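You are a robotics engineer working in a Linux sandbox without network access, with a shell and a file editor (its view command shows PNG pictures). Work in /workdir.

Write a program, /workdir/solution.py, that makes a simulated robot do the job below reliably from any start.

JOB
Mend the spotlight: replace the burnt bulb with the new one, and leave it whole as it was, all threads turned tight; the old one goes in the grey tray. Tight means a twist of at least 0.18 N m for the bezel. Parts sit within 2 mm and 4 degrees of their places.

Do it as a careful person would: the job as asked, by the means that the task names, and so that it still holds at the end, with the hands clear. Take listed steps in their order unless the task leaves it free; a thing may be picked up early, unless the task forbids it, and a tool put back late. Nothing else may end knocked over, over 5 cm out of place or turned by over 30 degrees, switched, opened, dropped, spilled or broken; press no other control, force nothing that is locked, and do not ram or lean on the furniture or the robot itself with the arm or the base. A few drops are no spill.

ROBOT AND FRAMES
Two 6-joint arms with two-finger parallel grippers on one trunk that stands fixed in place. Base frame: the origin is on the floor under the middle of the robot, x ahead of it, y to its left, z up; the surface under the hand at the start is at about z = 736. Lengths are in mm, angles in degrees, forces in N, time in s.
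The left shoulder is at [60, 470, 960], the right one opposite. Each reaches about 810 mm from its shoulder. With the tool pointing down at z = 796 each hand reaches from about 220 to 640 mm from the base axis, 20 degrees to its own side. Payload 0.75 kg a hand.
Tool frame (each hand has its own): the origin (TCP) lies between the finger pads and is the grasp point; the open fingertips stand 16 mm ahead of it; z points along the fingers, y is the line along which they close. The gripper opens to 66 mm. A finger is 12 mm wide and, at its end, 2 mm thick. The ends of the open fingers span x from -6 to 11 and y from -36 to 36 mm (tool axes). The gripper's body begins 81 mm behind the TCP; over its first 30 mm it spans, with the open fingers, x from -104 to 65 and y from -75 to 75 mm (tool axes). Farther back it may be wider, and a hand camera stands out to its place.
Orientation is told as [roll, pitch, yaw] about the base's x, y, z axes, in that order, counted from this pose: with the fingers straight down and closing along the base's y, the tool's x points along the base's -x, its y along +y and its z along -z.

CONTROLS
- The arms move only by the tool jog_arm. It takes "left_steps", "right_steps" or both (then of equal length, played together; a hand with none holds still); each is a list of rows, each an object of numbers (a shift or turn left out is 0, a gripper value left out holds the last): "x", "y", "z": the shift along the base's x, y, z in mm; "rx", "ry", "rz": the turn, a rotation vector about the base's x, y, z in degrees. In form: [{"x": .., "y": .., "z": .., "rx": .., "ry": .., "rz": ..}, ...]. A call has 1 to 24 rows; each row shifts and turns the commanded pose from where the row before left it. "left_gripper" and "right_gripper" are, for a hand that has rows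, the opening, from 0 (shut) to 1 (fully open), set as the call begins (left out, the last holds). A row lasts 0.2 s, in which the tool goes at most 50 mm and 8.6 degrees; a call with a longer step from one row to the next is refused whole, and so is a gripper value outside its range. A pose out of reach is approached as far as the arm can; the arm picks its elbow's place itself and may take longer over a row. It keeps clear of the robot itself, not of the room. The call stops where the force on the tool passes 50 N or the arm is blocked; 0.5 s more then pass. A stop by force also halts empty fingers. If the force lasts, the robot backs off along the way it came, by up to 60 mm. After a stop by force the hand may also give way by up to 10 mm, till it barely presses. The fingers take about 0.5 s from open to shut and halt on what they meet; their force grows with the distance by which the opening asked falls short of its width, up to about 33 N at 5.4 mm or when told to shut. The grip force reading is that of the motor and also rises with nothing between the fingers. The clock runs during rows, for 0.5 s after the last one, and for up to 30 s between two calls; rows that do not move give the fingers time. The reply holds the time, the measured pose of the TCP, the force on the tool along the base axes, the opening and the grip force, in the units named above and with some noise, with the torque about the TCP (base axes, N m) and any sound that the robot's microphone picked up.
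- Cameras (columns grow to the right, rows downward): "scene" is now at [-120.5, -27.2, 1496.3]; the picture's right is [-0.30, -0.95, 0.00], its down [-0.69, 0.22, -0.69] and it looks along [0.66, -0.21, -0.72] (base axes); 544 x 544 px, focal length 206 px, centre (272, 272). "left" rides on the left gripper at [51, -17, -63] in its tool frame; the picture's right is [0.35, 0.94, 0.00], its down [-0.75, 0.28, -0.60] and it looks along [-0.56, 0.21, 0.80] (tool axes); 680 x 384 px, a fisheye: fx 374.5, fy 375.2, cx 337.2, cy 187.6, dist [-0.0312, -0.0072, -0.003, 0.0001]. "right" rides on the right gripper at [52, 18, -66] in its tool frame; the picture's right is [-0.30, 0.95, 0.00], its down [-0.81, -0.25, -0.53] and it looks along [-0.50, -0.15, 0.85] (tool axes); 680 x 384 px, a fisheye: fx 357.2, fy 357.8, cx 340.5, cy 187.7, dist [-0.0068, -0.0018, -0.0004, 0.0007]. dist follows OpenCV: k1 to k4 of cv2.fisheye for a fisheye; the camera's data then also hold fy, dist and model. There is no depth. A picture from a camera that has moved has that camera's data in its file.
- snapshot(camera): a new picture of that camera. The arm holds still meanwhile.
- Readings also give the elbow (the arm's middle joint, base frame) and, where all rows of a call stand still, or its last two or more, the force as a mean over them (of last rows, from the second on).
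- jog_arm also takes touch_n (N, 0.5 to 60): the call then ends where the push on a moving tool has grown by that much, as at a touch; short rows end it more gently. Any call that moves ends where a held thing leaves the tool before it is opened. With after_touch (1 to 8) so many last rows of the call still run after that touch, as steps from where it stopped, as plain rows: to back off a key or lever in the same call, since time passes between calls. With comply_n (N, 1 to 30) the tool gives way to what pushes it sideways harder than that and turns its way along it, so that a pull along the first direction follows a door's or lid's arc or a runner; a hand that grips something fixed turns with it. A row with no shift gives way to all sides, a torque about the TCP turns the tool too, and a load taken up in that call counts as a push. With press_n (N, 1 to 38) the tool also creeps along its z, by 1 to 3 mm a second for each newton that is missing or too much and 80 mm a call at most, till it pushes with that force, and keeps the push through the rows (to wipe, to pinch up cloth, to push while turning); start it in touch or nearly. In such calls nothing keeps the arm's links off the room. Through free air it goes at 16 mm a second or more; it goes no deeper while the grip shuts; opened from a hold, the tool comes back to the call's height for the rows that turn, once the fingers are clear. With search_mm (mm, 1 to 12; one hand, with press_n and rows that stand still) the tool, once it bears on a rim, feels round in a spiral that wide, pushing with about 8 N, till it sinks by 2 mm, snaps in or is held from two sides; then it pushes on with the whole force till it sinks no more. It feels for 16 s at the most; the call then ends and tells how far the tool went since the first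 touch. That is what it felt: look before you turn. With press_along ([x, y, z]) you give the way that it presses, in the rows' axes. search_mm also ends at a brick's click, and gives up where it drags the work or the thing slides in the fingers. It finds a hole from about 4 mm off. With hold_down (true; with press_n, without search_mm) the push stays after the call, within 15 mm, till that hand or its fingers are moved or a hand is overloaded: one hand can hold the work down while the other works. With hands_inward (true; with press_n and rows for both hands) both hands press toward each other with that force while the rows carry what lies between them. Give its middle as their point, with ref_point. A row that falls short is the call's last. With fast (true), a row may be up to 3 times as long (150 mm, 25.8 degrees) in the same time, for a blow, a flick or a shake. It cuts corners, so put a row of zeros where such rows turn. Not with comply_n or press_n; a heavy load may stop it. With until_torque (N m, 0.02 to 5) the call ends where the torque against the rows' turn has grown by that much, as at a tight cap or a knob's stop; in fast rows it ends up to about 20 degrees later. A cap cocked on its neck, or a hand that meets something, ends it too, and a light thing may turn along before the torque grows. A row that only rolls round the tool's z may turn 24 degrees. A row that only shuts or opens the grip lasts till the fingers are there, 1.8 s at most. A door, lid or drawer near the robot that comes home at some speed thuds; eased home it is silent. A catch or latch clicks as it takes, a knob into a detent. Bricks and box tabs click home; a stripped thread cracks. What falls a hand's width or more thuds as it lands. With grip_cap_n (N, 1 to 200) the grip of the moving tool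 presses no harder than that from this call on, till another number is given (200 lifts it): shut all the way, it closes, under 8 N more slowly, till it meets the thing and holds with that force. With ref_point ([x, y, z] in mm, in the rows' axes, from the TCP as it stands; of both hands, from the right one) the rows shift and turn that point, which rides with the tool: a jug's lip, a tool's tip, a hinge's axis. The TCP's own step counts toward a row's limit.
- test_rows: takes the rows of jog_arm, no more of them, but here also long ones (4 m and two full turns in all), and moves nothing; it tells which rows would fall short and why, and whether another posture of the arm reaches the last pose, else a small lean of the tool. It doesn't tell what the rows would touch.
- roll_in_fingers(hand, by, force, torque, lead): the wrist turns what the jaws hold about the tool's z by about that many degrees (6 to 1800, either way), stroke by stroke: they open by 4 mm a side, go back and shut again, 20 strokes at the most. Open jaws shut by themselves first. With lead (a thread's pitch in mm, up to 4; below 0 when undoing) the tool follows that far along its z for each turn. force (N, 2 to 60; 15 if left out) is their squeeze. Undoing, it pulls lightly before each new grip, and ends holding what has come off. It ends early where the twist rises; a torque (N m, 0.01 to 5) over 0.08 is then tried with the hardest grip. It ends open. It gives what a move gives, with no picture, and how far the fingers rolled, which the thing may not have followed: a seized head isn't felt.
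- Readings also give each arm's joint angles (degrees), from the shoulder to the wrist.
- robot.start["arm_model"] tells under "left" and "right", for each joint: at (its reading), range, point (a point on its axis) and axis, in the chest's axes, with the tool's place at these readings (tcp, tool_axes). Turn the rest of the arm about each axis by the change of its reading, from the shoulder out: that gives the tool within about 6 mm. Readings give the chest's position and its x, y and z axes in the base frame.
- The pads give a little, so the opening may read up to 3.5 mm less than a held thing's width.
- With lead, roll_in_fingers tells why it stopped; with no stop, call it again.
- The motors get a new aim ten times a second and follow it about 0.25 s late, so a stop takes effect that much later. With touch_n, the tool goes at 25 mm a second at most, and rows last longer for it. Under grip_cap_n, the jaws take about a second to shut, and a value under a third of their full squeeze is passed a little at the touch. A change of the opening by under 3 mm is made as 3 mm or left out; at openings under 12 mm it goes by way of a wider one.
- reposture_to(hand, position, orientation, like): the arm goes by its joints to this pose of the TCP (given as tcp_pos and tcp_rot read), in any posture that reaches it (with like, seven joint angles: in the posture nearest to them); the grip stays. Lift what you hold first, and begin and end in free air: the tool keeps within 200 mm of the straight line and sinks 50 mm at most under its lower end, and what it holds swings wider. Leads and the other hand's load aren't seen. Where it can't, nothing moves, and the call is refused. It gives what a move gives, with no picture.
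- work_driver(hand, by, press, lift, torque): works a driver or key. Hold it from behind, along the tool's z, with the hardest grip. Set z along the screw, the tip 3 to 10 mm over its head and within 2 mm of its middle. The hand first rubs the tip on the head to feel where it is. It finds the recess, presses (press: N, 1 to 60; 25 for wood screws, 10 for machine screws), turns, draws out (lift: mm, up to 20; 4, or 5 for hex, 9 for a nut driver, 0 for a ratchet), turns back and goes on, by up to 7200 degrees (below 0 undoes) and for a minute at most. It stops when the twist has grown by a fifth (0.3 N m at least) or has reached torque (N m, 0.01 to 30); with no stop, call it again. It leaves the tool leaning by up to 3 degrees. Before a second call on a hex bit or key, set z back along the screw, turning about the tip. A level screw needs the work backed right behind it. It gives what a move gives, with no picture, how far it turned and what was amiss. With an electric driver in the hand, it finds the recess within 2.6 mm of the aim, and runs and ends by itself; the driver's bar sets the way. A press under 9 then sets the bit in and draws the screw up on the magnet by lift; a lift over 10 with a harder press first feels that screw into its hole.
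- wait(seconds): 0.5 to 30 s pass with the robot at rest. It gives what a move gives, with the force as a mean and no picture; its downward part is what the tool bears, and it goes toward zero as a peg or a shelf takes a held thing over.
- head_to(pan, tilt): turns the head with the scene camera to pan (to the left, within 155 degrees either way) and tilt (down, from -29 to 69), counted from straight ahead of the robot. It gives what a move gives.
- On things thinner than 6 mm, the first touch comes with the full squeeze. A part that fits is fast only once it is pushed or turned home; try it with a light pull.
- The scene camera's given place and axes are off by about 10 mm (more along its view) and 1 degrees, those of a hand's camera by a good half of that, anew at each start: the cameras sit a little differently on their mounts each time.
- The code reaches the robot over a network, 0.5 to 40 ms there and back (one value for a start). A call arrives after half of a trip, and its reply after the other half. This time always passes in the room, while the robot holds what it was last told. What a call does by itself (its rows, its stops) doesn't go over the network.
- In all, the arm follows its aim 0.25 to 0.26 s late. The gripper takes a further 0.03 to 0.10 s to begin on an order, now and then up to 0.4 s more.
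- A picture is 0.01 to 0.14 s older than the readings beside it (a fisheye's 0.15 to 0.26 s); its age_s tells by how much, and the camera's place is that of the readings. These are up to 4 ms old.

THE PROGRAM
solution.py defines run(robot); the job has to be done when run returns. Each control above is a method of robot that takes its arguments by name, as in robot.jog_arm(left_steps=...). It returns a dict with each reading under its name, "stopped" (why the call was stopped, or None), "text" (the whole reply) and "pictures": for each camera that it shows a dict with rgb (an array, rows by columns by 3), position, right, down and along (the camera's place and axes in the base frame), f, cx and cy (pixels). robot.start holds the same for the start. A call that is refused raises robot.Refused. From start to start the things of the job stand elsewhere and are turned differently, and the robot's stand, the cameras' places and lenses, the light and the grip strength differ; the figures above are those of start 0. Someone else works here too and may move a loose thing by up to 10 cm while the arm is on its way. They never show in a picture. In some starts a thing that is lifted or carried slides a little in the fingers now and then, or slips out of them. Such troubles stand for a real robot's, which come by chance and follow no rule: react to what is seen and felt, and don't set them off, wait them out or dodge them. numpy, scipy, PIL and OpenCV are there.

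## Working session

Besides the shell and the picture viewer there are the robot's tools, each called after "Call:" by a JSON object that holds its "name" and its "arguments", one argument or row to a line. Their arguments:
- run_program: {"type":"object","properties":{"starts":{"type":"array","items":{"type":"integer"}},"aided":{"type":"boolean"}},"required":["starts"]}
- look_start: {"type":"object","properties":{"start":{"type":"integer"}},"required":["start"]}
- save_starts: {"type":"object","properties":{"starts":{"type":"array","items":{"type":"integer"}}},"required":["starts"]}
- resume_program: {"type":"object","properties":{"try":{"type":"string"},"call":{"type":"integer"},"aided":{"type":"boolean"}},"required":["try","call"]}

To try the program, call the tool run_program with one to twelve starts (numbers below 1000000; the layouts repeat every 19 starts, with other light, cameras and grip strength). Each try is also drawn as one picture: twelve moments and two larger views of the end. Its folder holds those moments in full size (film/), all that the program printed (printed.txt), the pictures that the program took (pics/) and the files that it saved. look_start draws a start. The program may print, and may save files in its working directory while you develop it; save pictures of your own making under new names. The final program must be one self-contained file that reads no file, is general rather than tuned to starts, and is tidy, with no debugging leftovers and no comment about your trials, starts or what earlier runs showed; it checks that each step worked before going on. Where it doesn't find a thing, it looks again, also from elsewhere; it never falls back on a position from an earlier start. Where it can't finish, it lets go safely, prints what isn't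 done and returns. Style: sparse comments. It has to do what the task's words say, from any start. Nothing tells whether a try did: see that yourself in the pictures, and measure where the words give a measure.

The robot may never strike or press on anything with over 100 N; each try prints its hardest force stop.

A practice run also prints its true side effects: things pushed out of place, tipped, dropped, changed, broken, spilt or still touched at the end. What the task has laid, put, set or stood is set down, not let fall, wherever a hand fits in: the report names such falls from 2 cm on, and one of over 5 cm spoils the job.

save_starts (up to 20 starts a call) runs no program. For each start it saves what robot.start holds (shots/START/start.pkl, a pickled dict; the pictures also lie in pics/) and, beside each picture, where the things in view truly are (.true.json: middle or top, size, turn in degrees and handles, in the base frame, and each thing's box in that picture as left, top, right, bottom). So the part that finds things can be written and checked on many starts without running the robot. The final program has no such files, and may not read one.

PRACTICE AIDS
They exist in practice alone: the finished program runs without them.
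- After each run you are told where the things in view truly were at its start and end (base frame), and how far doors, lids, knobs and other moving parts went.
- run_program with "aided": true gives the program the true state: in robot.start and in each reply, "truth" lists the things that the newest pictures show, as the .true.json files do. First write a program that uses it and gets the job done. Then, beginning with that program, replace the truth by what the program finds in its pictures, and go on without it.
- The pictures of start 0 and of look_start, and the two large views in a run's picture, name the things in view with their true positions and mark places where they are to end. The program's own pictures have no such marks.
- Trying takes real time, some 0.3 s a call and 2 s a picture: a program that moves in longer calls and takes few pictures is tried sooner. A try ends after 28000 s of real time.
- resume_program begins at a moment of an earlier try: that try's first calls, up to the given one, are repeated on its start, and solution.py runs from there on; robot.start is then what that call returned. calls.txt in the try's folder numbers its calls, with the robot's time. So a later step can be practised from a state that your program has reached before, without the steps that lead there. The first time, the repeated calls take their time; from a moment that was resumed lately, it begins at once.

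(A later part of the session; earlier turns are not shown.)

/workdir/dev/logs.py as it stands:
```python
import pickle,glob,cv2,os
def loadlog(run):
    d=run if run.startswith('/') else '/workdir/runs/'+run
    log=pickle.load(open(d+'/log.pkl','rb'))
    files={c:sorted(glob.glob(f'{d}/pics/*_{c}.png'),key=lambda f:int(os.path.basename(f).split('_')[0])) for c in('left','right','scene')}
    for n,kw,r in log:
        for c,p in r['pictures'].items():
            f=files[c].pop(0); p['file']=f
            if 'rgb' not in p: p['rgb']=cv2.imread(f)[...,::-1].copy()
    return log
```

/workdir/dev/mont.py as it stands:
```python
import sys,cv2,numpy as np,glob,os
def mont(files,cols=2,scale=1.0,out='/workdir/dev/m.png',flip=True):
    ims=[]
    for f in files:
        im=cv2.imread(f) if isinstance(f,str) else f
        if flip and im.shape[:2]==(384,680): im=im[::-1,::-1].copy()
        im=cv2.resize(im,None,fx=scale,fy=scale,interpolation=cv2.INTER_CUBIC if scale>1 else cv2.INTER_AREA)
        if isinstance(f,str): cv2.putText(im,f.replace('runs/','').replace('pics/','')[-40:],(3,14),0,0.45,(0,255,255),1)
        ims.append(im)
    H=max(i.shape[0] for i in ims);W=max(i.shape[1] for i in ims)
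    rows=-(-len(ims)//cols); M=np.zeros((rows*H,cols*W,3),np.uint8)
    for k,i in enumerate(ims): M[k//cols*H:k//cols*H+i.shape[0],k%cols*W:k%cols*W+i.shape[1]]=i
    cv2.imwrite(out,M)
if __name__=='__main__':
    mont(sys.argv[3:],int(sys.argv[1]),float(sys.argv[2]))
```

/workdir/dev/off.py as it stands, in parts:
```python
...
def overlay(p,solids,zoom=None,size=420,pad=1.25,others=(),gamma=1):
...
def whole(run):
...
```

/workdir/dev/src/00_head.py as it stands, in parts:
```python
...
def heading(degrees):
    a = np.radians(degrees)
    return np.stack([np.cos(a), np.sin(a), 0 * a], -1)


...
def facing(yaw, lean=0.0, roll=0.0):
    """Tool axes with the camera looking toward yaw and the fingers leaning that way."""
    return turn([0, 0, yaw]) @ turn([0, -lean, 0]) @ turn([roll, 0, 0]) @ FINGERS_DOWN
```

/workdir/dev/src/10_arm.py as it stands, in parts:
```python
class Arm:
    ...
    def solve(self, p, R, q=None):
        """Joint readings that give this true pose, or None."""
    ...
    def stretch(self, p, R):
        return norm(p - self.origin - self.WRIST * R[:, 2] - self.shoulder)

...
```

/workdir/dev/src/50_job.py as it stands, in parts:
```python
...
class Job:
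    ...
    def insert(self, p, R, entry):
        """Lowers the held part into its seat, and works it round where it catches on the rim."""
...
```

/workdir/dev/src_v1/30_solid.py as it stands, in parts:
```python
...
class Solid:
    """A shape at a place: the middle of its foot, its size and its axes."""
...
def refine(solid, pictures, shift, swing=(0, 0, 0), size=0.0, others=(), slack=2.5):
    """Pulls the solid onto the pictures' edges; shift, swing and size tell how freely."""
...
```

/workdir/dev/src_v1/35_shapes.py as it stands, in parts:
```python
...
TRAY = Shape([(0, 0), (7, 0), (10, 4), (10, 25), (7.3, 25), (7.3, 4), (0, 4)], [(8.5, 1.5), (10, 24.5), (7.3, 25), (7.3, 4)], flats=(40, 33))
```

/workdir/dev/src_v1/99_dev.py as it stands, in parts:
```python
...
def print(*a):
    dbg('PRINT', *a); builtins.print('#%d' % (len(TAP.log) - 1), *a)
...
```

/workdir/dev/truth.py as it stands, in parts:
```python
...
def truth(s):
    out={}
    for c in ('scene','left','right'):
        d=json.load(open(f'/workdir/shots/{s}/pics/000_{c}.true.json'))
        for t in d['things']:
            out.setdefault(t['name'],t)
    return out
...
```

View /workdir/start0/pics/000_right.png

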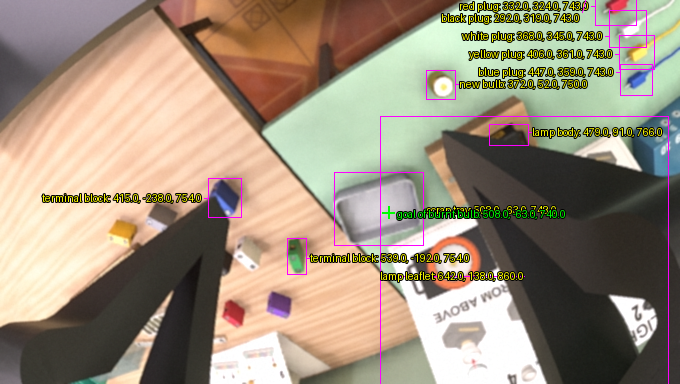

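```bash
cd /workdir/dev && sed -n 108,141p /workdir/runs/025_start0/dbg.txt | cut -c1-190; sed -n 160,178p /workdir/runs/025_start0/dbg.txt | cut -c1-190; cat calls.py; python3 calls.py 025_start0 478 512 reflector "new bulb" "lamp body" | cut -c1-230
```

```text
#391 confirm burnt bulb [516.3 -57.2 741.1] d [3.3 2.2 0. ] tilt 0.0 m 0.75 err [ 2.2 -0.3  0.5] tt 0 
#395 confirm new bulb [375.8  55.1 736.8] d [ 0.  -0.1 -0. ] tilt 0.0 m 0.78 err [ 0.7 -2.  -0.8] tt 0 
#395 confirm scrap tray [513.  -59.5 737.3] d [ 0.1  0.2 -0. ] tilt 0.0 m 0.74 err [ 2.  -1.7  0.3] tt 0 
#395 confirm new bulb [375.8  55.1 736.8] d [ 0.  0. -0.] tilt 0.0 m 0.78 err [ 0.7 -2.  -0.8] tt 0 
#395 confirm bezel [441.5 244.9 737. ] d [-0.  -0.1 -0. ] tilt 0.0 m 0.80 err [-1.5 -1.2 -0.2] tt 0 
#395 confirm reflector [350.7 164.1 737. ] d [-6. -6.  0.] tilt 0.0 m 0.00 err [ -7.3 -10.    4.3] tt 0 
#399 confirm reflector [356.6 170.1 737. ] d [-0.1 -0.  -0. ] tilt 0.0 m 0.43 err [-1.4 -4.   4.3] tt 0 
#399 confirm burnt bulb [516.8 -57.8 741.1] d [ 0.5 -0.6  0. ] tilt 0.0 m 0.77 err [ 2.7 -1.   0.5] tt 0 
#399 plan new bulb 2.5 ('left', 8, -53, array([482. ,  96.2, 779.4]))
#412 neck [ 0.1 -0.8  0.3] 0.67 true [0.1 0.2]
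#416 confirm new bulb [376.4  55.7 736.8] d [ 0.6  0.5 -0. ] tilt 0.0 m 0.76 err [ 1.3 -1.5 -0.8] tt 0 
#422 shut [-0.3  0.  -0.6] [0.4 0.4 0.1] w 24.4 Tz -0.08
#424 confirm new bulb [376.7  55.6 736.8] d [0.5 0.1 0. ] tilt 0.1 m 0.75 err [ 1.7 -1.5 -0.8] tt 0 
#429 hold same new bulb [481.7  97.1 807.5] d [-0.4 -0.   0.2] tilt 0.2 m 0.69 err [ 0.6 -0.1 -0.1] tt 0 
#429 hold free new bulb [481.5  97.1 807.6] d [-0.6  0.   0.4] tilt 0.3 m 0.71 err [ 0.4 -0.1  0. ] tt 0 
#432 entry [ 0.4 -0.3  3.2] [0.2 0.1 0. ] w 24.3 Tz 0.01
#433 seat [ 0.5 -0.3  0.3] [ 0.  -0.1 -0.1] w 24.3 Tz -0.04
#433 down [ 0.5 -0.3  0.3] [ 0.  -0.1 -0.1] w 24.3 Tz -0.04
#449 seated new bulb [481.7  95.2 780. ] d [-0.4 -0.1  0.3] tilt 1.0 m 0.69 err [-0.1  0.1 -0.6] tt 0 
#449 cocked new bulb [482.2  95.2 779.8] d [ 0.1 -0.2  0.1] tilt 0.2 m 0.68 err [ 0.2  0.  -0.8] tt 0 
#454 confirm reflector [357.2 172.8 737. ] d [ 0.5  2.6 -0. ] tilt 0.0 m 0.58 err [-0.8 -1.4  4.3] tt 0 
#454 confirm scrap tray [511.5 -55.6 737.3] d [-1.5  3.9 -0. ] tilt 0.0 m 0.76 err [0.5 2.3 0.3] tt 0 old
#454 confirm bezel [441.6 245.5 737. ] d [ 0.1  0.6 -0. ] tilt 0.0 m 0.84 err [-1.4 -0.6 -0.2] tt 0 
#454 confirm reflector [357.2 172.8 737. ] d [ 0. -0. -0.] tilt 0.0 m 0.57 err [-0.8 -1.4  4.3] tt 0 
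#454 confirm burnt bulb [515.  -55.9 741.1] d [-1.7  1.9 -0. ] tilt 0.0 m 0.66 err [1.  1.  0.5] tt 0 
#454 plan reflector 0.5 ('left', 8, -45, array([482.1,  95.3, 796.7]))
#463 neck [ 0.2  0.1 -0.2] 0.57 true [0.3 0.2]
#463 confirm new bulb [481.9  95.2 780. ] d [ 0.3 -0.1 -0. ] tilt 1.0 m 0.66 err [ 0.2  0.  -0.6] tt 0 
#468 confirm reflector [357.5 172.6 737. ] d [ 0.3 -0.2 -0. ] tilt 0.0 m 0.53 err [-0.6 -1.6  4.3] tt 0 
#473 shut [-0.3 -0.   0.2] [ 0.   0.2 -0. ] w 45.8 Tz -0.06
#475 confirm reflector [357.7 172.3 737. ] d [ 0.4 -0.1  0. ] tilt 0.1 m 0.60 err [-0.3 -0.8  4.3] tt 0 
#481 hold same reflector [480.9  97.1 823.9] d [-0.3 -0.1  0.2] tilt 0.4 m 0.55 err [-0.1 -0.2  4.2] tt 0 
#481 hold free reflector [481.5  97.  822.3] d [ 0.3 -0.2 -1.4] tilt 1.1 m 0.57 err [ 0.8 -0.5  2.6] tt 0 
#485 entry [0.2 0.  1.5] [-0.1 -0.1  0.1] w 45.8 Tz -0.02
#504 down [ 2.9 -0.7  6.6] [-0.2 -0.   0.1] w 45.8 Tz -0.02
#520 seated reflector [483.4  95.8 796.5] d [ 1.1  0.5 -0. ] tilt 0.6 m 0.56 err [ 0.5 -0.2  3.8] tt 0 
#520 cocked reflector [483.4  95.7 796.5] d [1.1 0.3 0. ] tilt 0.7 m 0.55 err [ 0.5 -0.2  3.8] tt 0 
#524 confirm bezel [442.1 245.9 736.9] d [ 0.4  0.4 -0. ] tilt 0.0 m 0.83 err [-0.9 -0.2 -0.2] tt 0 
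#524 confirm scrap tray [505.5 -61.6 737.3] d [-6. -6.  0.] tilt 0.0 m 0.00 err [-5.5 -3.7  0.3] tt 0 old
#529 confirm scrap tray [512.3 -56.4 737.2] d [ 0.7 -0.9 -0. ] tilt 0.0 m 0.61 err [1.3 1.4 0.3] tt 0 
#529 confirm bezel [442.1 245.9 736.9] d [ 0. -0. -0.] tilt 0.0 m 0.83 err [-0.9 -0.2 -0.3] tt 0 
#529 confirm burnt bulb [515.6 -56.9 741.1] d [ 0.6 -1.1 -0. ] tilt 0.0 m 0.77 err [ 1.5 -0.1  0.5] tt 0 
#529 plan bezel 0.53 ('left', 8, -30, array([482.3,  95.4, 783.7]))
#539 neck [1.1 0.4 0.6] 0.53 true [ 0.4 -0.4]
#539 confirm new bulb [487.8  96.8 780. ] d [5.9 1.7 0. ] tilt 1.0 m 0.26 err [ 5.1  1.7 -0.6] tt 0 
#539 confirm reflector [483.5  96.2 796.5] d [0.1 0.3 0. ] tilt 0.6 m 0.51 err [0.6 0.2 3.8] tt 0 
#543 confirm bezel [442.2 245.8 736.8] d [ 0.1 -0.1 -0.1] tilt 0.0 m 0.78 err [-0.8 -0.3 -0.3] tt 0 
#548 shut [-0.6  0.1  0.8] [-0.2  0.  -0.1] w 57.9 Tz -0.02
#550 confirm bezel [441.7 245.8 736.7] d [-0.3  0.3 -0.1] tilt 0.2 m 0.75 err [-1.2 -0.3 -0.5] tt 0 
#556 hold same bezel [482.2  96.9 861.7] d [-0.2  0.4  0.3] tilt 0.6 m 0.66 err [ 0.4  0.4 -0.4] tt 1 
#556 hold free bezel [482.4  96.8 861.2] d [ 0.   0.3 -0.2] tilt 0.7 m 0.80 err [ 0.7  0.3 -0.9] tt 1 
#560 hold same bezel [482.5  96.  865.5] d [0.  0.1 0.4] tilt 0.1 m 0.81 err [ 0.5 -0.2 -0.6] tt 0 
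#560 hold free bezel [482.5  95.9 865.5] d [0.1 0.1 0.4] tilt 0.0 m 0.81 err [ 0.6 -0.2 -0.6] tt 0 
import sys,pickle,numpy as np
np.set_printoptions(precision=1, suppress=True, linewidth=200)
log=pickle.load(open(f'/workdir/runs/{sys.argv[1]}/log.pkl','rb'))
for i in range(int(sys.argv[2]),min(len(log),int(sys.argv[3])+1)):
    n,kw,r=log[i]; h='left' if 'left_steps' in kw or kw.get('camera')=='left' or kw.get('hand')=='left' else 'right'; S=kw.get(h+'_steps',[])
    print(i,n[:4],h[0],len(S),np.array([sum(s[k] for s in S) for k in('x','y','z','rz')]) if S else '',round(66*kw[h+'_gripper']) if h+'_gripper' in kw else '','|',*[r.get(h+'_'+k,'') for k in('tcp_pos','tcp_rot','width','ft_force')],r.get(h+'_ft_torque',[''])[-1],r['stopped'] or '',[(t['name'],t['centre'],t['tilt']) for t in r.get('truth') or [] if t['name'] in sys.argv[4:]] or '')
478 jog_ l 24 [121.1 -73.7  64.5   2.8]  | [478.4, 92.0, 864.5] [-1.5, -7.3, -41.2] 45.8 [-13.6, 12.9, 0.3] -0.05  [('new bulb', [479.0, 90.0, 793.0], 0), ('reflector', [477.0, 92.0, 840.0], 1), ('lamp body', [479.0, 90.0, 766.0],
479 jog_ l 2 [0. 0. 0. 0.]  | [478.9, 91.6, 864.5] [-1.5, -7.5, -41.2] 45.8 [-8.2, 6.1, 2.3] -0.06  [('new bulb', [479.0, 90.0, 793.0], 0), ('reflector', [478.0, 92.0, 840.0], 0), ('lamp body', [479.0, 90.0, 766.0], 0)]
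480 jog_ l 1 [0. 0. 0. 0.]  | [478.9, 91.6, 864.5] [-1.5, -7.5, -41.2] 45.8 [-6.9, 7.3, 1.2] -0.06  [('new bulb', [479.0, 90.0, 793.0], 0), ('reflector', [478.0, 92.0, 840.0], 0), ('lamp body', [479.0, 90.0, 766.0], 0)]
481 snap l 0   |       [('new bulb', [479.0, 90.0, 793.0], 0), ('reflector', [478.0, 92.0, 840.0], 0), ('lamp body', [479.0, 90.0, 766.0], 0)]
482 jog_ l 5 [ -1.5   0.7 -16.4  -0.1]  | [480.1, 90.4, 852.2] [-1.5, -7.6, -40.9] 45.8 [3.1, -4.2, 4.8] 0.03  [('new bulb', [479.0, 90.0, 793.0], 0), ('reflector', [479.0, 90.0, 822.0], 0), ('lamp body', [479.0, 90.0, 766.0], 0)]
483 jog_ l 2 [ 0.2 -0.2 -1.4 -0. ]  | [479.0, 90.2, 847.9] [-1.8, -7.8, -41.0] 45.8 [5.3, -6.4, 3.9] -0.03  [('new bulb', [479.0, 90.0, 793.0], 0), ('reflector', [478.0, 90.0, 817.0], 0), ('lamp body', [479.0, 90.0, 766.0], 0)]
484 jog_ l 3 [ 1.5 -0.5  0.2 -0.1]  | [479.7, 90.6, 848.0] [-1.6, -7.8, -41.1] 45.8 [-3.8, 2.9, 3.7] 0.04  [('new bulb', [479.0, 90.0, 793.0], 0), ('reflector', [479.0, 91.0, 817.0], 0), ('lamp body', [479.0, 90.0, 766.0], 0)]
485 jog_ l 3 [-0.5 -0.3 -3.   0. ]  | [480.3, 90.1, 846.4] [-1.6, -8.0, -41.1] 45.8 [-1.6, -0.9, 3.6] -0.02  [('new bulb', [479.0, 90.0, 793.0], 0), ('reflector', [479.0, 90.0, 816.0], 1), ('lamp body', [479.0, 90.0, 766.0], 0)]
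486 jog_ l 8 [ -2.4  -1.2 -13.6  -0.2]  | [481.2, 89.4, 843.8] [-1.6, -8.6, -41.0] 45.8 [3.1, -0.7, 14.4] -0.01  [('new bulb', [479.0, 90.0, 792.0], 0), ('reflector', [480.0, 89.0, 813.0], 0), ('lamp body', [479.0, 90.0, 766.0], 0
487 jog_ l 3 [-2.8  2.3  5.6 -0.1]  | [480.7, 89.7, 843.8] [-1.5, -8.5, -41.1] 45.8 [15.3, -11.7, 9.3] 0.05  [('new bulb', [479.0, 90.0, 792.0], 0), ('reflector', [480.0, 90.0, 813.0], 0), ('lamp body', [479.0, 90.0, 766.0], 0)]
488 jog_ l 3 [ 3.1 -4.3  4.7  0.3]  | [480.0, 89.8, 843.7] [-1.6, -8.3, -41.0] 45.8 [-12.6, 12.6, 1.5] -0.1  [('new bulb', [478.0, 90.0, 793.0], 0), ('reflector', [479.0, 90.0, 813.0], 0), ('lamp body', [479.0, 90.0, 766.0], 0)]
489 jog_ l 3 [-0.1  7.2 -4.8 -0. ]  | [479.0, 91.0, 843.8] [-1.6, -8.0, -41.1] 45.8 [-8.9, 6.5, 5.7] -0.01  [('new bulb', [478.0, 91.0, 792.0], 0), ('reflector', [478.0, 91.0, 813.0], 0), ('lamp body', [479.0, 91.0, 766.0], 0)]
490 jog_ l 3 [ 4.5 -5.4  4.9 -0. ]  | [481.0, 89.3, 843.6] [-1.6, -7.8, -41.2] 45.8 [-19.4, 16.4, 4.6] -0.02  [('new bulb', [479.0, 90.0, 793.0], 0), ('reflector', [480.0, 89.0, 813.0], 0), ('lamp body', [479.0, 90.0, 766.0], 0)]
491 jog_ l 3 [-4.4 -0.9 -4.6  0. ]  | [481.4, 89.1, 843.3] [-1.6, -8.3, -41.1] 45.8 [11.1, -8.1, 13.1] -0.01  [('new bulb', [479.0, 90.0, 792.0], 1), ('reflector', [480.0, 89.0, 813.0], 1), ('lamp body', [479.0, 90.0, 766.0], 0)]
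492 jog_ l 3 [ 3.3  4.2 -0.3 -0. ]  | [481.5, 89.3, 843.3] [-1.7, -8.4, -41.2] 45.8 [11.0, -11.0, 12.5] -0.04  [('new bulb', [479.0, 90.0, 792.0], 1), ('reflector', [480.0, 89.0, 813.0], 1), ('lamp body', [479.0, 90.0, 766.0], 0)]
493 jog_ l 4 [-2.3 -3.9 22.4  0.1]  | [479.7, 90.3, 843.9] [-1.5, -8.5, -41.2] 45.8 [19.4, -16.9, -0.8] -0.02  [('new bulb', [479.0, 90.0, 793.0], 0), ('reflector', [479.0, 91.0, 814.0], 1), ('lamp body', [479.0, 90.0, 766.0], 0)]
494 jog_ l 3 [ -2.1  -1.8 -17.4   0. ]  | [479.1, 89.5, 843.9] [-1.6, -8.1, -41.1] 45.8 [-16.7, 16.6, 1.9] -0.05  [('new bulb', [478.0, 90.0, 793.0], 1), ('reflector', [478.0, 90.0, 814.0], 1), ('lamp body', [479.0, 90.0, 766.0], 
495 jog_ l 3 [ 2.9  7.3 -4.4 -0. ]  | [480.6, 89.2, 843.7] [-1.9, -8.6, -41.3] 45.8 [8.2, -9.4, 9.9] -0.05  [('new bulb', [479.0, 90.0, 792.0], 1), ('reflector', [479.0, 89.0, 813.0], 1), ('lamp body', [479.0, 90.0, 766.0], 0)]
496 jog_ l 3 [ 2.1 -7.3  4.2 -0.1]  | [481.4, 89.0, 843.8] [-1.7, -8.0, -40.8] 45.8 [-19.0, 18.2, 3.8] -0.01  [('new bulb', [479.0, 90.0, 793.0], 1), ('reflector', [480.0, 89.0, 814.0], 1), ('lamp body', [479.0, 90.0, 766.0], 0)]
497 jog_ l 3 [-4.   0.3 -4.3 -0.3]  | [481.6, 88.6, 843.6] [-1.4, -8.1, -41.0] 45.8 [6.0, -5.6, 12.4] 0.01  [('new bulb', [480.0, 90.0, 793.0], 2), ('reflector', [480.0, 89.0, 813.0], 2), ('lamp body', [479.0, 90.0, 766.0], 0)]
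498 jog_ l 3 [ 4.1  5.4 -0.2  0.3]  | [481.9, 88.8, 843.6] [-1.6, -8.2, -41.4] 45.8 [9.1, -9.1, 12.2] 0.03  [('new bulb', [480.0, 90.0, 793.0], 2), ('reflector', [481.0, 89.0, 814.0], 2), ('lamp body', [479.0, 90.0, 766.0], 0)]
499 jog_ l 4 [-4.1 -3.2 22.2  0. ]  | [479.1, 90.7, 843.9] [-1.4, -8.5, -40.8] 45.8 [19.3, -15.7, -1.2] -0.02  [('new bulb', [478.0, 91.0, 793.0], 0), ('reflector', [478.0, 91.0, 814.0], 1), ('lamp body', [479.0, 91.0, 766.0], 0)]
500 jog_ l 3 [ -2.2  -3.1 -17.6  -0.3]  | [478.7, 90.2, 843.9] [-1.5, -8.3, -40.9] 45.8 [-15.2, 15.5, 2.3] 0.01  [('new bulb', [478.0, 91.0, 793.0], 0), ('reflector', [477.0, 91.0, 814.0], 2), ('lamp body', [478.0, 91.0, 766.0], 0
501 jog_ l 4 [ 4.1  9.1 -4.4  0.3]  | [479.0, 91.1, 843.8] [-1.7, -8.1, -41.0] 45.8 [-16.7, 12.6, 4.9] 0.02  [('new bulb', [478.0, 91.0, 793.0], 0), ('reflector', [478.0, 91.0, 814.0], 1), ('lamp body', [478.0, 91.0, 766.0], 0)]
502 jog_ l 4 [ 4.9 -7.3  4.4 -0.1]  | [483.2, 89.2, 844.0] [-1.7, -7.8, -41.2] 45.8 [-20.4, 17.7, 3.8] 0.02  [('new bulb', [480.0, 90.0, 793.0], 2), ('reflector', [482.0, 90.0, 814.0], 2), ('lamp body', [480.0, 91.0, 766.0], 0)]
503 jog_ l 4 [-7.  -2.3 -4.2  0.1]  | [482.9, 88.8, 843.8] [-1.4, -7.8, -41.0] 45.8 [9.0, -5.1, 11.2] -0.05  [('new bulb', [480.0, 90.0, 793.0], 2), ('reflector', [482.0, 89.0, 814.0], 2), ('lamp body', [480.0, 91.0, 766.0], 0)]
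504 jog_ l 3 [ 8.6  4.6 22.6  0. ]  | [483.0, 89.4, 844.0] [-1.7, -8.1, -41.1] 45.8 [17.9, -16.3, 0.6] -0.02  [('new bulb', [481.0, 90.0, 793.0], 2), ('reflector', [482.0, 90.0, 814.0], 2), ('lamp body', [480.0, 91.0, 766.0], 0)]
505 jog_ l 1 [-2.3 -2.6 -5.5  0. ]  | [483.0, 89.4, 844.0] [-1.7, -8.1, -41.1] 45.8 [0.3, 0.2, -0.6] -0.01  [('new bulb', [481.0, 90.0, 793.0], 2), ('reflector', [482.0, 90.0, 814.0], 2), ('lamp body', [480.0, 91.0, 766.0], 0)]
506 jog_ l 3 [0. 0. 0. 0.] 61 | [483.0, 89.4, 844.0] [-1.7, -8.1, -41.1] 60.7 [1.8, -2.0, -2.2] 0.0  [('new bulb', [480.0, 90.0, 793.0], 0), ('reflector', [480.0, 91.0, 813.0], 0), ('lamp body', [480.0, 91.0, 766.0], 0)]
507 jog_ l 9 [ 0.5 -0.7 48.  -0.2]  | [482.3, 89.7, 876.3] [-1.6, -7.6, -41.2] 60.7 [-0.3, 1.6, -9.2] -0.02  [('new bulb', [480.0, 90.0, 793.0], 0), ('reflector', [480.0, 91.0, 813.0], 0), ('lamp body', [480.0, 91.0, 766.0], 0)]
508 jog_ l 3 [0. 0. 0. 0.] 66 | [482.7, 89.1, 877.1] [-1.7, -7.7, -41.2] 65.7 [-1.9, 0.9, -8.2] 0.03  [('new bulb', [480.0, 90.0, 793.0], 0), ('reflector', [480.0, 91.0, 813.0], 0), ('lamp body', [480.0, 91.0, 766.0], 0)]
509 repo l 0   | [483.1, 88.8, 877.2] [-1.7, -7.8, -41.2] 65.7 [9.2, -8.6, 0.7] -0.01  [('new bulb', [480.0, 90.0, 793.0], 0), ('reflector', [480.0, 91.0, 813.0], 0), ('lamp body', [480.0, 91.0, 766.0], 0)]
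510 jog_ l 12 [ -3.1  23.    4.7 -50.2]  | [480.2, 110.9, 890.9] [-1.1, -1.3, -91.8] 65.7 [-21.4, 16.4, -3.4] 0.04  [('new bulb', [480.0, 90.0, 793.0], 0), ('reflector', [480.0, 91.0, 813.0], 0), ('lamp body', [480.0, 91.0, 766.0]
511 jog_ l 1 [0. 0. 0. 0.]  | [480.2, 110.9, 891.0] [-1.1, -1.3, -91.8] 65.7 [-21.3, 17.5, -2.5] 0.05  [('new bulb', [480.0, 90.0, 793.0], 0), ('reflector', [480.0, 91.0, 813.0], 0), ('lamp body', [480.0, 91.0, 766.0], 0)]
512 snap l 0   |       [('new bulb', [480.0, 90.0, 793.0], 0), ('reflector', [480.0, 91.0, 813.0], 0), ('lamp body', [480.0, 91.0, 766.0], 0)]
```

```bash
cd /workdir/dev && cat off.py | head -60; python3 - <<'E'
import sys; sys.path.insert(0,'/workdir/dev')
from off import *
arms,P,state=whole('025_start2')
a=arms['left'] if isinstance(arms,dict) else arms[0]
print(a.limits, a.points, a.zero)
for d in range(200,420,20):
    for lean in (0,-15,-30):
        p=a.shoulder*[1,1,0]+d*heading(-30)+[0,0,750]; R=facing(-30,lean)
        print(d,lean,round(a.stretch(p,R)),a.solve(p,R))
E
```

```text
import sys,glob,pickle,time
sys.path.insert(0,'/workdir/dev')
for _f in sorted(glob.glob('/workdir/dev/src/[0-8]*.py')): exec(compile(open(_f).read(),_f,'exec'))
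from logs import loadlog
from mont import mont
np.set_printoptions(precision=2, suppress=True, linewidth=200)
def dbg(*a): print(*[round(float(x),2) if isinstance(x,(float,np.floating)) else x for x in a])
def tru(*a): pass
class Stub:
    def __init__(s,start): s.start=start
def pictures_of(run,h):
    log=loadlog(run); arm=Arm(Stub(log[0][2]),h); P=[]; T={}
    for i,(n,kw,r) in enumerate(log):
        for t in r.get('truth') or []: T[t['name']]=t
        if h+'_tcp_pos' in r: arm.read(r)
        if n=='snapshot' and kw['camera']==h:
            p=Picture(r['pictures'][h],arm); p.truth=dict(T); p.call=i; p.file=r['pictures'][h]['file']; P.append(p)
    return arm,P,T
def overlay(p,solids,zoom=None,size=420,pad=1.25,others=(),gamma=1):
    if not isinstance(solids,(list,tuple)): solids=[solids]
    U=[p.project(s.edges(p,[o for o in list(solids)+list(others) if o is not s and isinstance(o,Solid)])[0]) for s in solids]
    A=np.vstack(U)
    if len(A)<3: A=np.array([[150,0],[530,380.]])
    c=(A.min(0)+A.max(0))/2; z=zoom or size/(np.ptp(A,axis=0).max()*pad)
    M=np.array([[-z,0,size/2+z*c[0]],[0,-z,size/2+z*c[1]]])
    im=cv2.warpAffine(p.rgb[...,::-1],M,(size,size),flags=cv2.INTER_CUBIC); im=(255*(im/255.)**gamma).astype(np.uint8)
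    for u,col in zip(U,[(255,0,0),(255,0,255),(0,0,255),(0,200,0)]*3):
        for x in u@M[:,:2].T+M[:,2]: cv2.circle(im,tuple(np.round(x*8).astype(int)),8,col,-1,cv2.LINE_AA,3)
    cv2.putText(im,str(getattr(p,'call','')),(3,14),0,.45,(0,255,255))
    return im
def near(P,c,n): return sorted([p for p in P if p.shows(np.array([c]),25)[0]],key=lambda p:norm(p.place-c))[:n]
def calibrated(run,h):
    arm,P,T=pictures_of(run,h); arm.offset,arm.mount,X=pickle.load(open(f'/workdir/dev/cal_{run}_{h}.pkl','rb'))
    for p in P: p.locate()
    return arm,P,T
def load(run,n=11):
    import os
    log=pickle.load(open(f'/workdir/runs/{run}/log.pkl','rb')); h=[kw['camera'] for nm,kw,r in log if nm=='snapshot' and kw['camera']!='scene'][0]
    f=f'/workdir/dev/cal_{run}_{h}.pkl'
    if not os.path.exists(f):
        arm,P,T=pictures_of(run,h); X=calibrate(arm,P[:n]); pickle.dump((arm.offset,arm.mount,X),open(f,'wb'))
    return calibrated(run,h)
def crop(p,c,half,size=400,gamma=1):
    u=p.project(c); z=size/2/(half*p.focal[0]/norm(c-p.place)); up=unit(p.project(c+UP)-u); Rm=np.array([[-up[1],up[0]],[-up[0],-up[1]]])*z
    im=cv2.warpAffine(p.rgb[...,::-1],np.c_[Rm,size/2-Rm@u],(size,size),flags=cv2.INTER_CUBIC); im=(255*(im/255.)**gamma).astype(np.uint8)
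    cv2.putText(im,str(p.call),(3,14),0,.45,(255,0,0)); return im
def runof(s): return ('016' if s<10 else '017')+f'_start{s}'
def foot_of(t): return np.r_[t['centre'][:2],t['foot_top_z'][0]]
def survey_of(s,h):
    arm,P,T=calibrated(runof(s),h); X=pickle.load(open(f'/workdir/dev/cal_{runof(s)}_{h}.pkl','rb'))[2]; f,k=pickle.load(open(f'/workdir/dev/bez_{s}_{h}.pkl','rb'))
    return arm,P,T,X,Solid(BEZEL,f,k)
def pmap(f,items):
    import multiprocessing as mp
    cv2.setNumThreads(1)
    with mp.Pool(2) as pool: return pool.map(f,items,1)
def both(s):
    A=[survey_of(s,h) for h in ('left','right')]
    if A[0][4].foot[1]<0: A=A[::-1]
    (a,P,T,X,b),(a2,P2,_,X2,b2)=A; a2.origin=b.foot-b2.foot
    for p in P2: p.locate()
[[-175.  175.]
 [-104.   70.]
 [   2.  178.]
 [-175.  175.]
 [-105.  126.]
 [-175.  175.]] [[  59.9  469.9  911.9]
 [  59.9  469.9  960. ]
 [  67.1  468.1 1265.8]
 [ 260.6  419.8 1281. ]
 [ 357.3  395.6 1288.7]
 [ 355.5  396.3 1088.9]] [14.02 -9.83 95.45 -0.05 94.95 13.98]
200 0 200 [ 30.    12.73 152.38   0.42  13.33  -1.58]
200 -15 252 [ 30.    18.62 141.76   0.39  33.06  -1.55]
200 -30 302 [ 30.    26.84 131.14   0.38  50.45  -1.54]
220 0 220 [ 30.    14.32 148.35   0.41  15.77  -1.57]
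220 -15 272 [ 30.    20.32 137.57   0.39  35.55  -1.55]
220 -30 322 [ 30.    28.52 126.76   0.38  53.16  -1.54]
240 0 240 [ 30.    16.   144.26   0.4   18.17  -1.57]
240 -15 292 [ 30.    22.11 133.31   0.39  38.02  -1.55]
240 -30 342 [ 30.    30.31 122.26   0.38  55.87  -1.54]
260 0 260 [ 30.    17.77 140.11   0.4   20.55  -1.56]
260 -15 312 [ 30.    23.99 128.95   0.39  40.5   -1.55]
260 -30 362 [ 30.    32.21 117.64   0.38  58.59  -1.54]
280 0 280 [ 30.    19.62 135.89   0.4   22.93  -1.56]
280 -15 332 [ 30.    25.96 124.48   0.38  42.99  -1.55]
280 -30 382 [ 30.    34.22 112.87   0.38  61.34  -1.54]
300 0 300 [ 30.    21.55 131.58   0.39  25.31  -1.56]
300 -15 352 [ 30.    28.01 119.91   0.38  45.52  -1.54]
300 -30 402 [ 30.    36.36 107.94   0.38  64.14  -1.54]
320 0 320 [ 30.    23.54 127.18   0.39  27.72  -1.55]
320 -15 372 [ 30.    30.15 115.19   0.38  48.09  -1.54]
320 -30 422 [ 30.    38.62 102.8    0.38  67.01  -1.54]
340 0 340 [ 30.    25.62 122.66   0.39  30.15  -1.55]
340 -15 392 [ 30.    32.4  110.32   0.38  50.72  -1.54]
340 -30 442 [30.   41.03 97.43  0.38 69.98 -1.54]
360 0 360 [ 30.    27.77 118.03   0.39  32.63  -1.55]
360 -15 412 [ 30.    34.75 105.26   0.38  53.42  -1.54]
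360 -30 461 [30.   43.6  91.77  0.38 73.07 -1.54]
380 0 380 [ 30.    30.01 113.25   0.39  35.17  -1.55]
380 -15 432 [30.   37.22 99.99  0.38 56.22 -1.54]
380 -30 481 [30.   46.36 85.76  0.38 76.31 -1.54]
400 0 400 [ 30.    32.35 108.31   0.39  37.78  -1.55]
400 -15 452 [30.   39.84 94.46  0.38 59.14 -1.54]
400 -30 501 [30.   49.37 79.31  0.38 79.76 -1.54]
```

```bash
cd /workdir/dev && sed -n 60,100p off.py; grep -n "confirm scrap tray" /workdir/runs/025_start{0,1,13}/dbg.txt | awk '{print}' | cut -c15-140 | head -40
```

```text
    for p in P2: p.locate()
    return [a,a2],P+P2,T,np.vstack([X,X2+a2.origin]),b,b.foot-foot_of(T['bezel'])
def whole(run):
    S=pickle.load(open(f'/workdir/runs/{run}/state.pkl','rb')); log=loadlog(run); start=log[0][2] if 'left' in log[0][2]['pictures'] else {**log[0][2],'pictures':{**log[1][2]['pictures'],**log[2][2]['pictures']}}; A={h:Arm(Stub(start),h) for h in('left','right')}; P={}; T={}
    for h,a in A.items(): a.offset,a.mount,a.origin=S['arms'][h]
    for i,(n,kw,r) in enumerate(log):
        for t in r.get('truth') or []: T[t['name']]=t
        for h,a in A.items():
            if h+'_tcp_pos' in r: a.read(r)
        if n=='snapshot' and kw['camera'] in A:
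            p=P[i]=Picture(r['pictures'][kw['camera']],A[kw['camera']]); p.truth=dict(T); p.call=i
    return A,P,S
025_start0/dbg.txt:44:#201 confirm scrap tray [512.2 -55.7 737.3] d [-0.4  1.1 -0. ] tilt 0.0 m 0.67 err [1.1 2.2 0.3] tt 0 
025_start0/dbg.txt:58:#246 confirm scrap tray [512.  -56.1 737.2] d [-0.1 -0.4 -0. ] tilt 0.0 m 0.71 err [1.  1.8 0.3] tt 0 
025_start0/dbg.txt:71:#286 confirm scrap tray [512.4 -56.2 737.2] d [ 0.4 -0.1 -0. ] tilt 0.0 m 0.71 err [1.4 1.6 0.3] tt 0 
025_start0/dbg.txt:80:#311 confirm scrap tray [513.5 -58.  737.3] d [ 1.1 -1.8  0. ] tilt 0.0 m 0.36 err [ 2.5 -0.2  0.3] tt 0
025_start0/dbg.txt:81:#315 confirm scrap tray [512.6 -58.9 737.2] d [ 0.2 -2.7  0. ] tilt 0.0 m 0.72 err [ 1.6 -1.1  0.3] tt 0
025_start0/dbg.txt:82:#319 confirm scrap tray [514.6 -58.4 737.2] d [ 2.   0.5 -0. ] tilt 0.0 m 0.35 err [ 3.6 -0.5  0.3] tt 0
025_start0/dbg.txt:83:#323 confirm scrap tray [512.6 -56.7 737.2] d [0.  2.2 0. ] tilt 0.0 m 0.70 err [1.6 1.1 0.3] tt 0 
025_start0/dbg.txt:84:#327 confirm scrap tray [513.6 -58.9 737.2] d [ 1.  -2.2 -0. ] tilt 0.0 m 0.35 err [ 2.6 -1.1  0.2] tt 0
025_start0/dbg.txt:85:#331 confirm scrap tray [512.5 -59.  737.2] d [-0.1 -2.3  0. ] tilt 0.0 m 0.72 err [ 1.5 -1.1  0.3] tt 0
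025_start0/dbg.txt:86:#335 confirm scrap tray [514.5 -58.4 737.2] d [ 2.   0.6 -0. ] tilt 0.0 m 0.35 err [ 3.5 -0.5  0.3] tt 0
025_start0/dbg.txt:87:#339 confirm scrap tray [512.7 -56.4 737.3] d [0.2 2.6 0. ] tilt 0.0 m 0.68 err [1.7 1.5 0.3] tt 0 
025_start0/dbg.txt:93:#354 confirm scrap tray [513.  -59.4 737.3] d [ 0.3 -3.   0. ] tilt 0.0 m 0.59 err [ 2.  -1.6  0.3] tt 0
025_start0/dbg.txt:104:#379 confirm scrap tray [513.  -59.7 737.3] d [-0.  -0.3  0. ] tilt 0.0 m 0.44 err [ 2.  -1.9  0.3] tt 
025_start0/dbg.txt:110:#395 confirm scrap tray [513.  -59.5 737.3] d [ 0.1  0.2 -0. ] tilt 0.0 m 0.74 err [ 2.  -1.7  0.3] tt 
025_start0/dbg.txt:129:#454 confirm scrap tray [511.5 -55.6 737.3] d [-1.5  3.9 -0. ] tilt 0.0 m 0.76 err [0.5 2.3 0.3] tt 0 o
025_start0/dbg.txt:164:#524 confirm scrap tray [505.5 -61.6 737.3] d [-6. -6.  0.] tilt 0.0 m 0.00 err [-5.5 -3.7  0.3] tt 0 o
025_start0/dbg.txt:165:#529 confirm scrap tray [512.3 -56.4 737.2] d [ 0.7 -0.9 -0. ] tilt 0.0 m 0.61 err [1.3 1.4 0.3] tt 0 
025_start0/dbg.txt:250:#713 confirm scrap tray [512.2 -56.7 737.2] d [-0.  -0.3 -0. ] tilt 0.0 m 0.61 err [1.2 1.1 0.3] tt 0 
025_start1/dbg.txt:53:#228 confirm scrap tray [399.7 -10.7 739. ] d [ 0.1  1.  -0. ] tilt 0.0 m 0.61 err [ 0.9 -0.1 -0.1] tt 0
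025_start1/dbg.txt:65:#271 confirm scrap tray [399.9 -11.4 739. ] d [ 0.3 -0.6  0. ] tilt 0.0 m 0.65 err [ 1.2 -0.7 -0. ] tt 0
025_start1/dbg.txt:79:#316 confirm scrap tray [399.5 -10.9 739. ] d [-0.5  0.4  0. ] tilt 0.0 m 0.61 err [ 0.7 -0.3 -0. ] tt 0
025_start1/dbg.txt:88:#337 confirm scrap tray [399.4 -11.6 739. ] d [-0.1 -0.7 -0. ] tilt 0.0 m 0.57 err [ 0.6 -0.9 -0. ] tt 0
025_start1/dbg.txt:94:#353 confirm scrap tray [393.4 -17.6 739. ] d [-6. -6.  0.] tilt 0.0 m 0.00 err [-5.4 -6.9 -0. ] tt 0 
025_start1/dbg.txt:95:#357 confirm scrap tray [399.5 -11.8 739. ] d [ 0.1 -0.2  0. ] tilt 0.0 m 0.71 err [ 0.7 -1.2 -0. ] tt 0
025_start1/dbg.txt:116:#420 confirm scrap tray [393.5 -17.8 739. ] d [-6. -6.  0.] tilt 0.0 m 0.00 err [-5.3 -7.2 -0. ] tt 0 
025_start1/dbg.txt:117:#424 confirm scrap tray [399.5 -11.7 739.1] d [0.  0.2 0. ] tilt 0.0 m 0.71 err [ 0.8 -1.  -0. ] tt 0 
025_start1/dbg.txt:139:#492 confirm scrap tray [399.4 -12.1 739.1] d [-0.1 -0.5  0. ] tilt 0.0 m 0.75 err [ 0.6 -1.5 -0. ] tt 
025_start1/dbg.txt:232:#682 confirm scrap tray [399.5 -12.  739.1] d [0.1 0.2 0. ] tilt 0.0 m 0.68 err [ 0.7 -1.3 -0. ] tt 0 
025_start13/dbg.txt:59:#251 confirm scrap tray [ 462.7 -178.4  730.3] d [ 0.2 -0.5  0. ] tilt 0.0 m 0.66 err [-1.5  0.3 -0.4] 
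025_start13/dbg.txt:73:#298 confirm scrap tray [ 462.8 -178.3  730.3] d [0.  0.1 0. ] tilt 0.0 m 0.65 err [-1.5  0.4 -0.4] tt 
025_start13/dbg.txt:86:#339 confirm scrap tray [ 462.9 -178.3  730.3] d [ 0.1 -0.   0. ] tilt 0.0 m 0.64 err [-1.3  0.4 -0.3] 
025_start13/dbg.txt:94:#356 confirm scrap tray [ 462.2 -177.9  730.3] d [-0.7  0.4  0. ] tilt 0.0 m 0.50 err [-2.   0.8 -0.3] 
025_start13/dbg.txt:100:#372 confirm scrap tray [ 456.2 -183.9  730.3] d [-6. -6.  0.] tilt 0.0 m 0.00 err [-8.  -5.2 -0.3] tt
025_start13/dbg.txt:101:#376 confirm scrap tray [ 463.8 -179.8  730.3] d [ 1.6 -1.9 -0. ] tilt 0.0 m 0.63 err [-0.4 -1.1 -0.4]
025_start13/dbg.txt:120:#440 confirm scrap tray [ 462.1 -176.6  730.3] d [-1.8  3.1 -0. ] tilt 0.0 m 0.61 err [-2.2  2.1 -0.4]
025_start13/dbg.txt:138:#493 confirm scrap tray [ 462.9 -177.8  730.3] d [ 0.9 -1.2 -0. ] tilt 0.0 m 0.70 err [-1.3  0.9 -0.4]
025_start13/dbg.txt:247:#712 confirm scrap tray [ 462.6 -177.3  730.3] d [-0.3  0.4 -0. ] tilt 0.0 m 0.62 err [-1.6  1.4 -0.4]
```

```bash
cd /workdir/dev && python3 - <<'E'
import sys; sys.path.insert(0,'/workdir/dev')
from off import *
A,P,S=whole('025_start0')
ims=[]
for c in (311,315,379):
    f=[x for x in S['fits'] if x[0]==c and x[2]=='scrap tray'][0]
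    s=Solid(TRAY,f[3],f[4],f[5]); print(s.scale,f[6],P[c].truth['scrap tray'])
    ims.append(overlay(P[c],s,size=480))
    r=refine(s,[P[c]],(3,3,1),(0,0,3),0.02); print(r.scale,r.match,r.foot-s.foot)
mont(ims,3)
E
```

```text
[1.   0.93 0.96] 0.3555067490072895 {'name': 'scrap tray', 'centre': [508.0, -63.0, 748.0], 'size': [103.0, 80.0, 24.0], 'yaw': -92.0, 'tilt': 0, 'foot_top_z': [736.0, 760.0]}
[1.01 0.93 0.96] 0.4484010397964465 [-0.37  0.46  0.24]
[1.   0.93 0.96] 0.7181988475276355 {'name': 'scrap tray', 'centre': [508.0, -63.0, 748.0], 'size': [103.0, 80.0, 24.0], 'yaw': -92.0, 'tilt': 0, 'foot_top_z': [736.0, 760.0]}
[1.01 0.93 0.96] 0.7009271969756725 [-0.02  0.3   0.18]
[1.   0.93 0.96] 0.44072086569994356 {'name': 'scrap tray', 'centre': [508.0, -63.0, 748.0], 'size': [103.0, 80.0, 24.0], 'yaw': -92.0, 'tilt': 0, 'foot_top_z': [736.0, 760.0]}
[1.01 0.93 0.96] 0.468291698421151 [-0.47  0.57  0.18]
```

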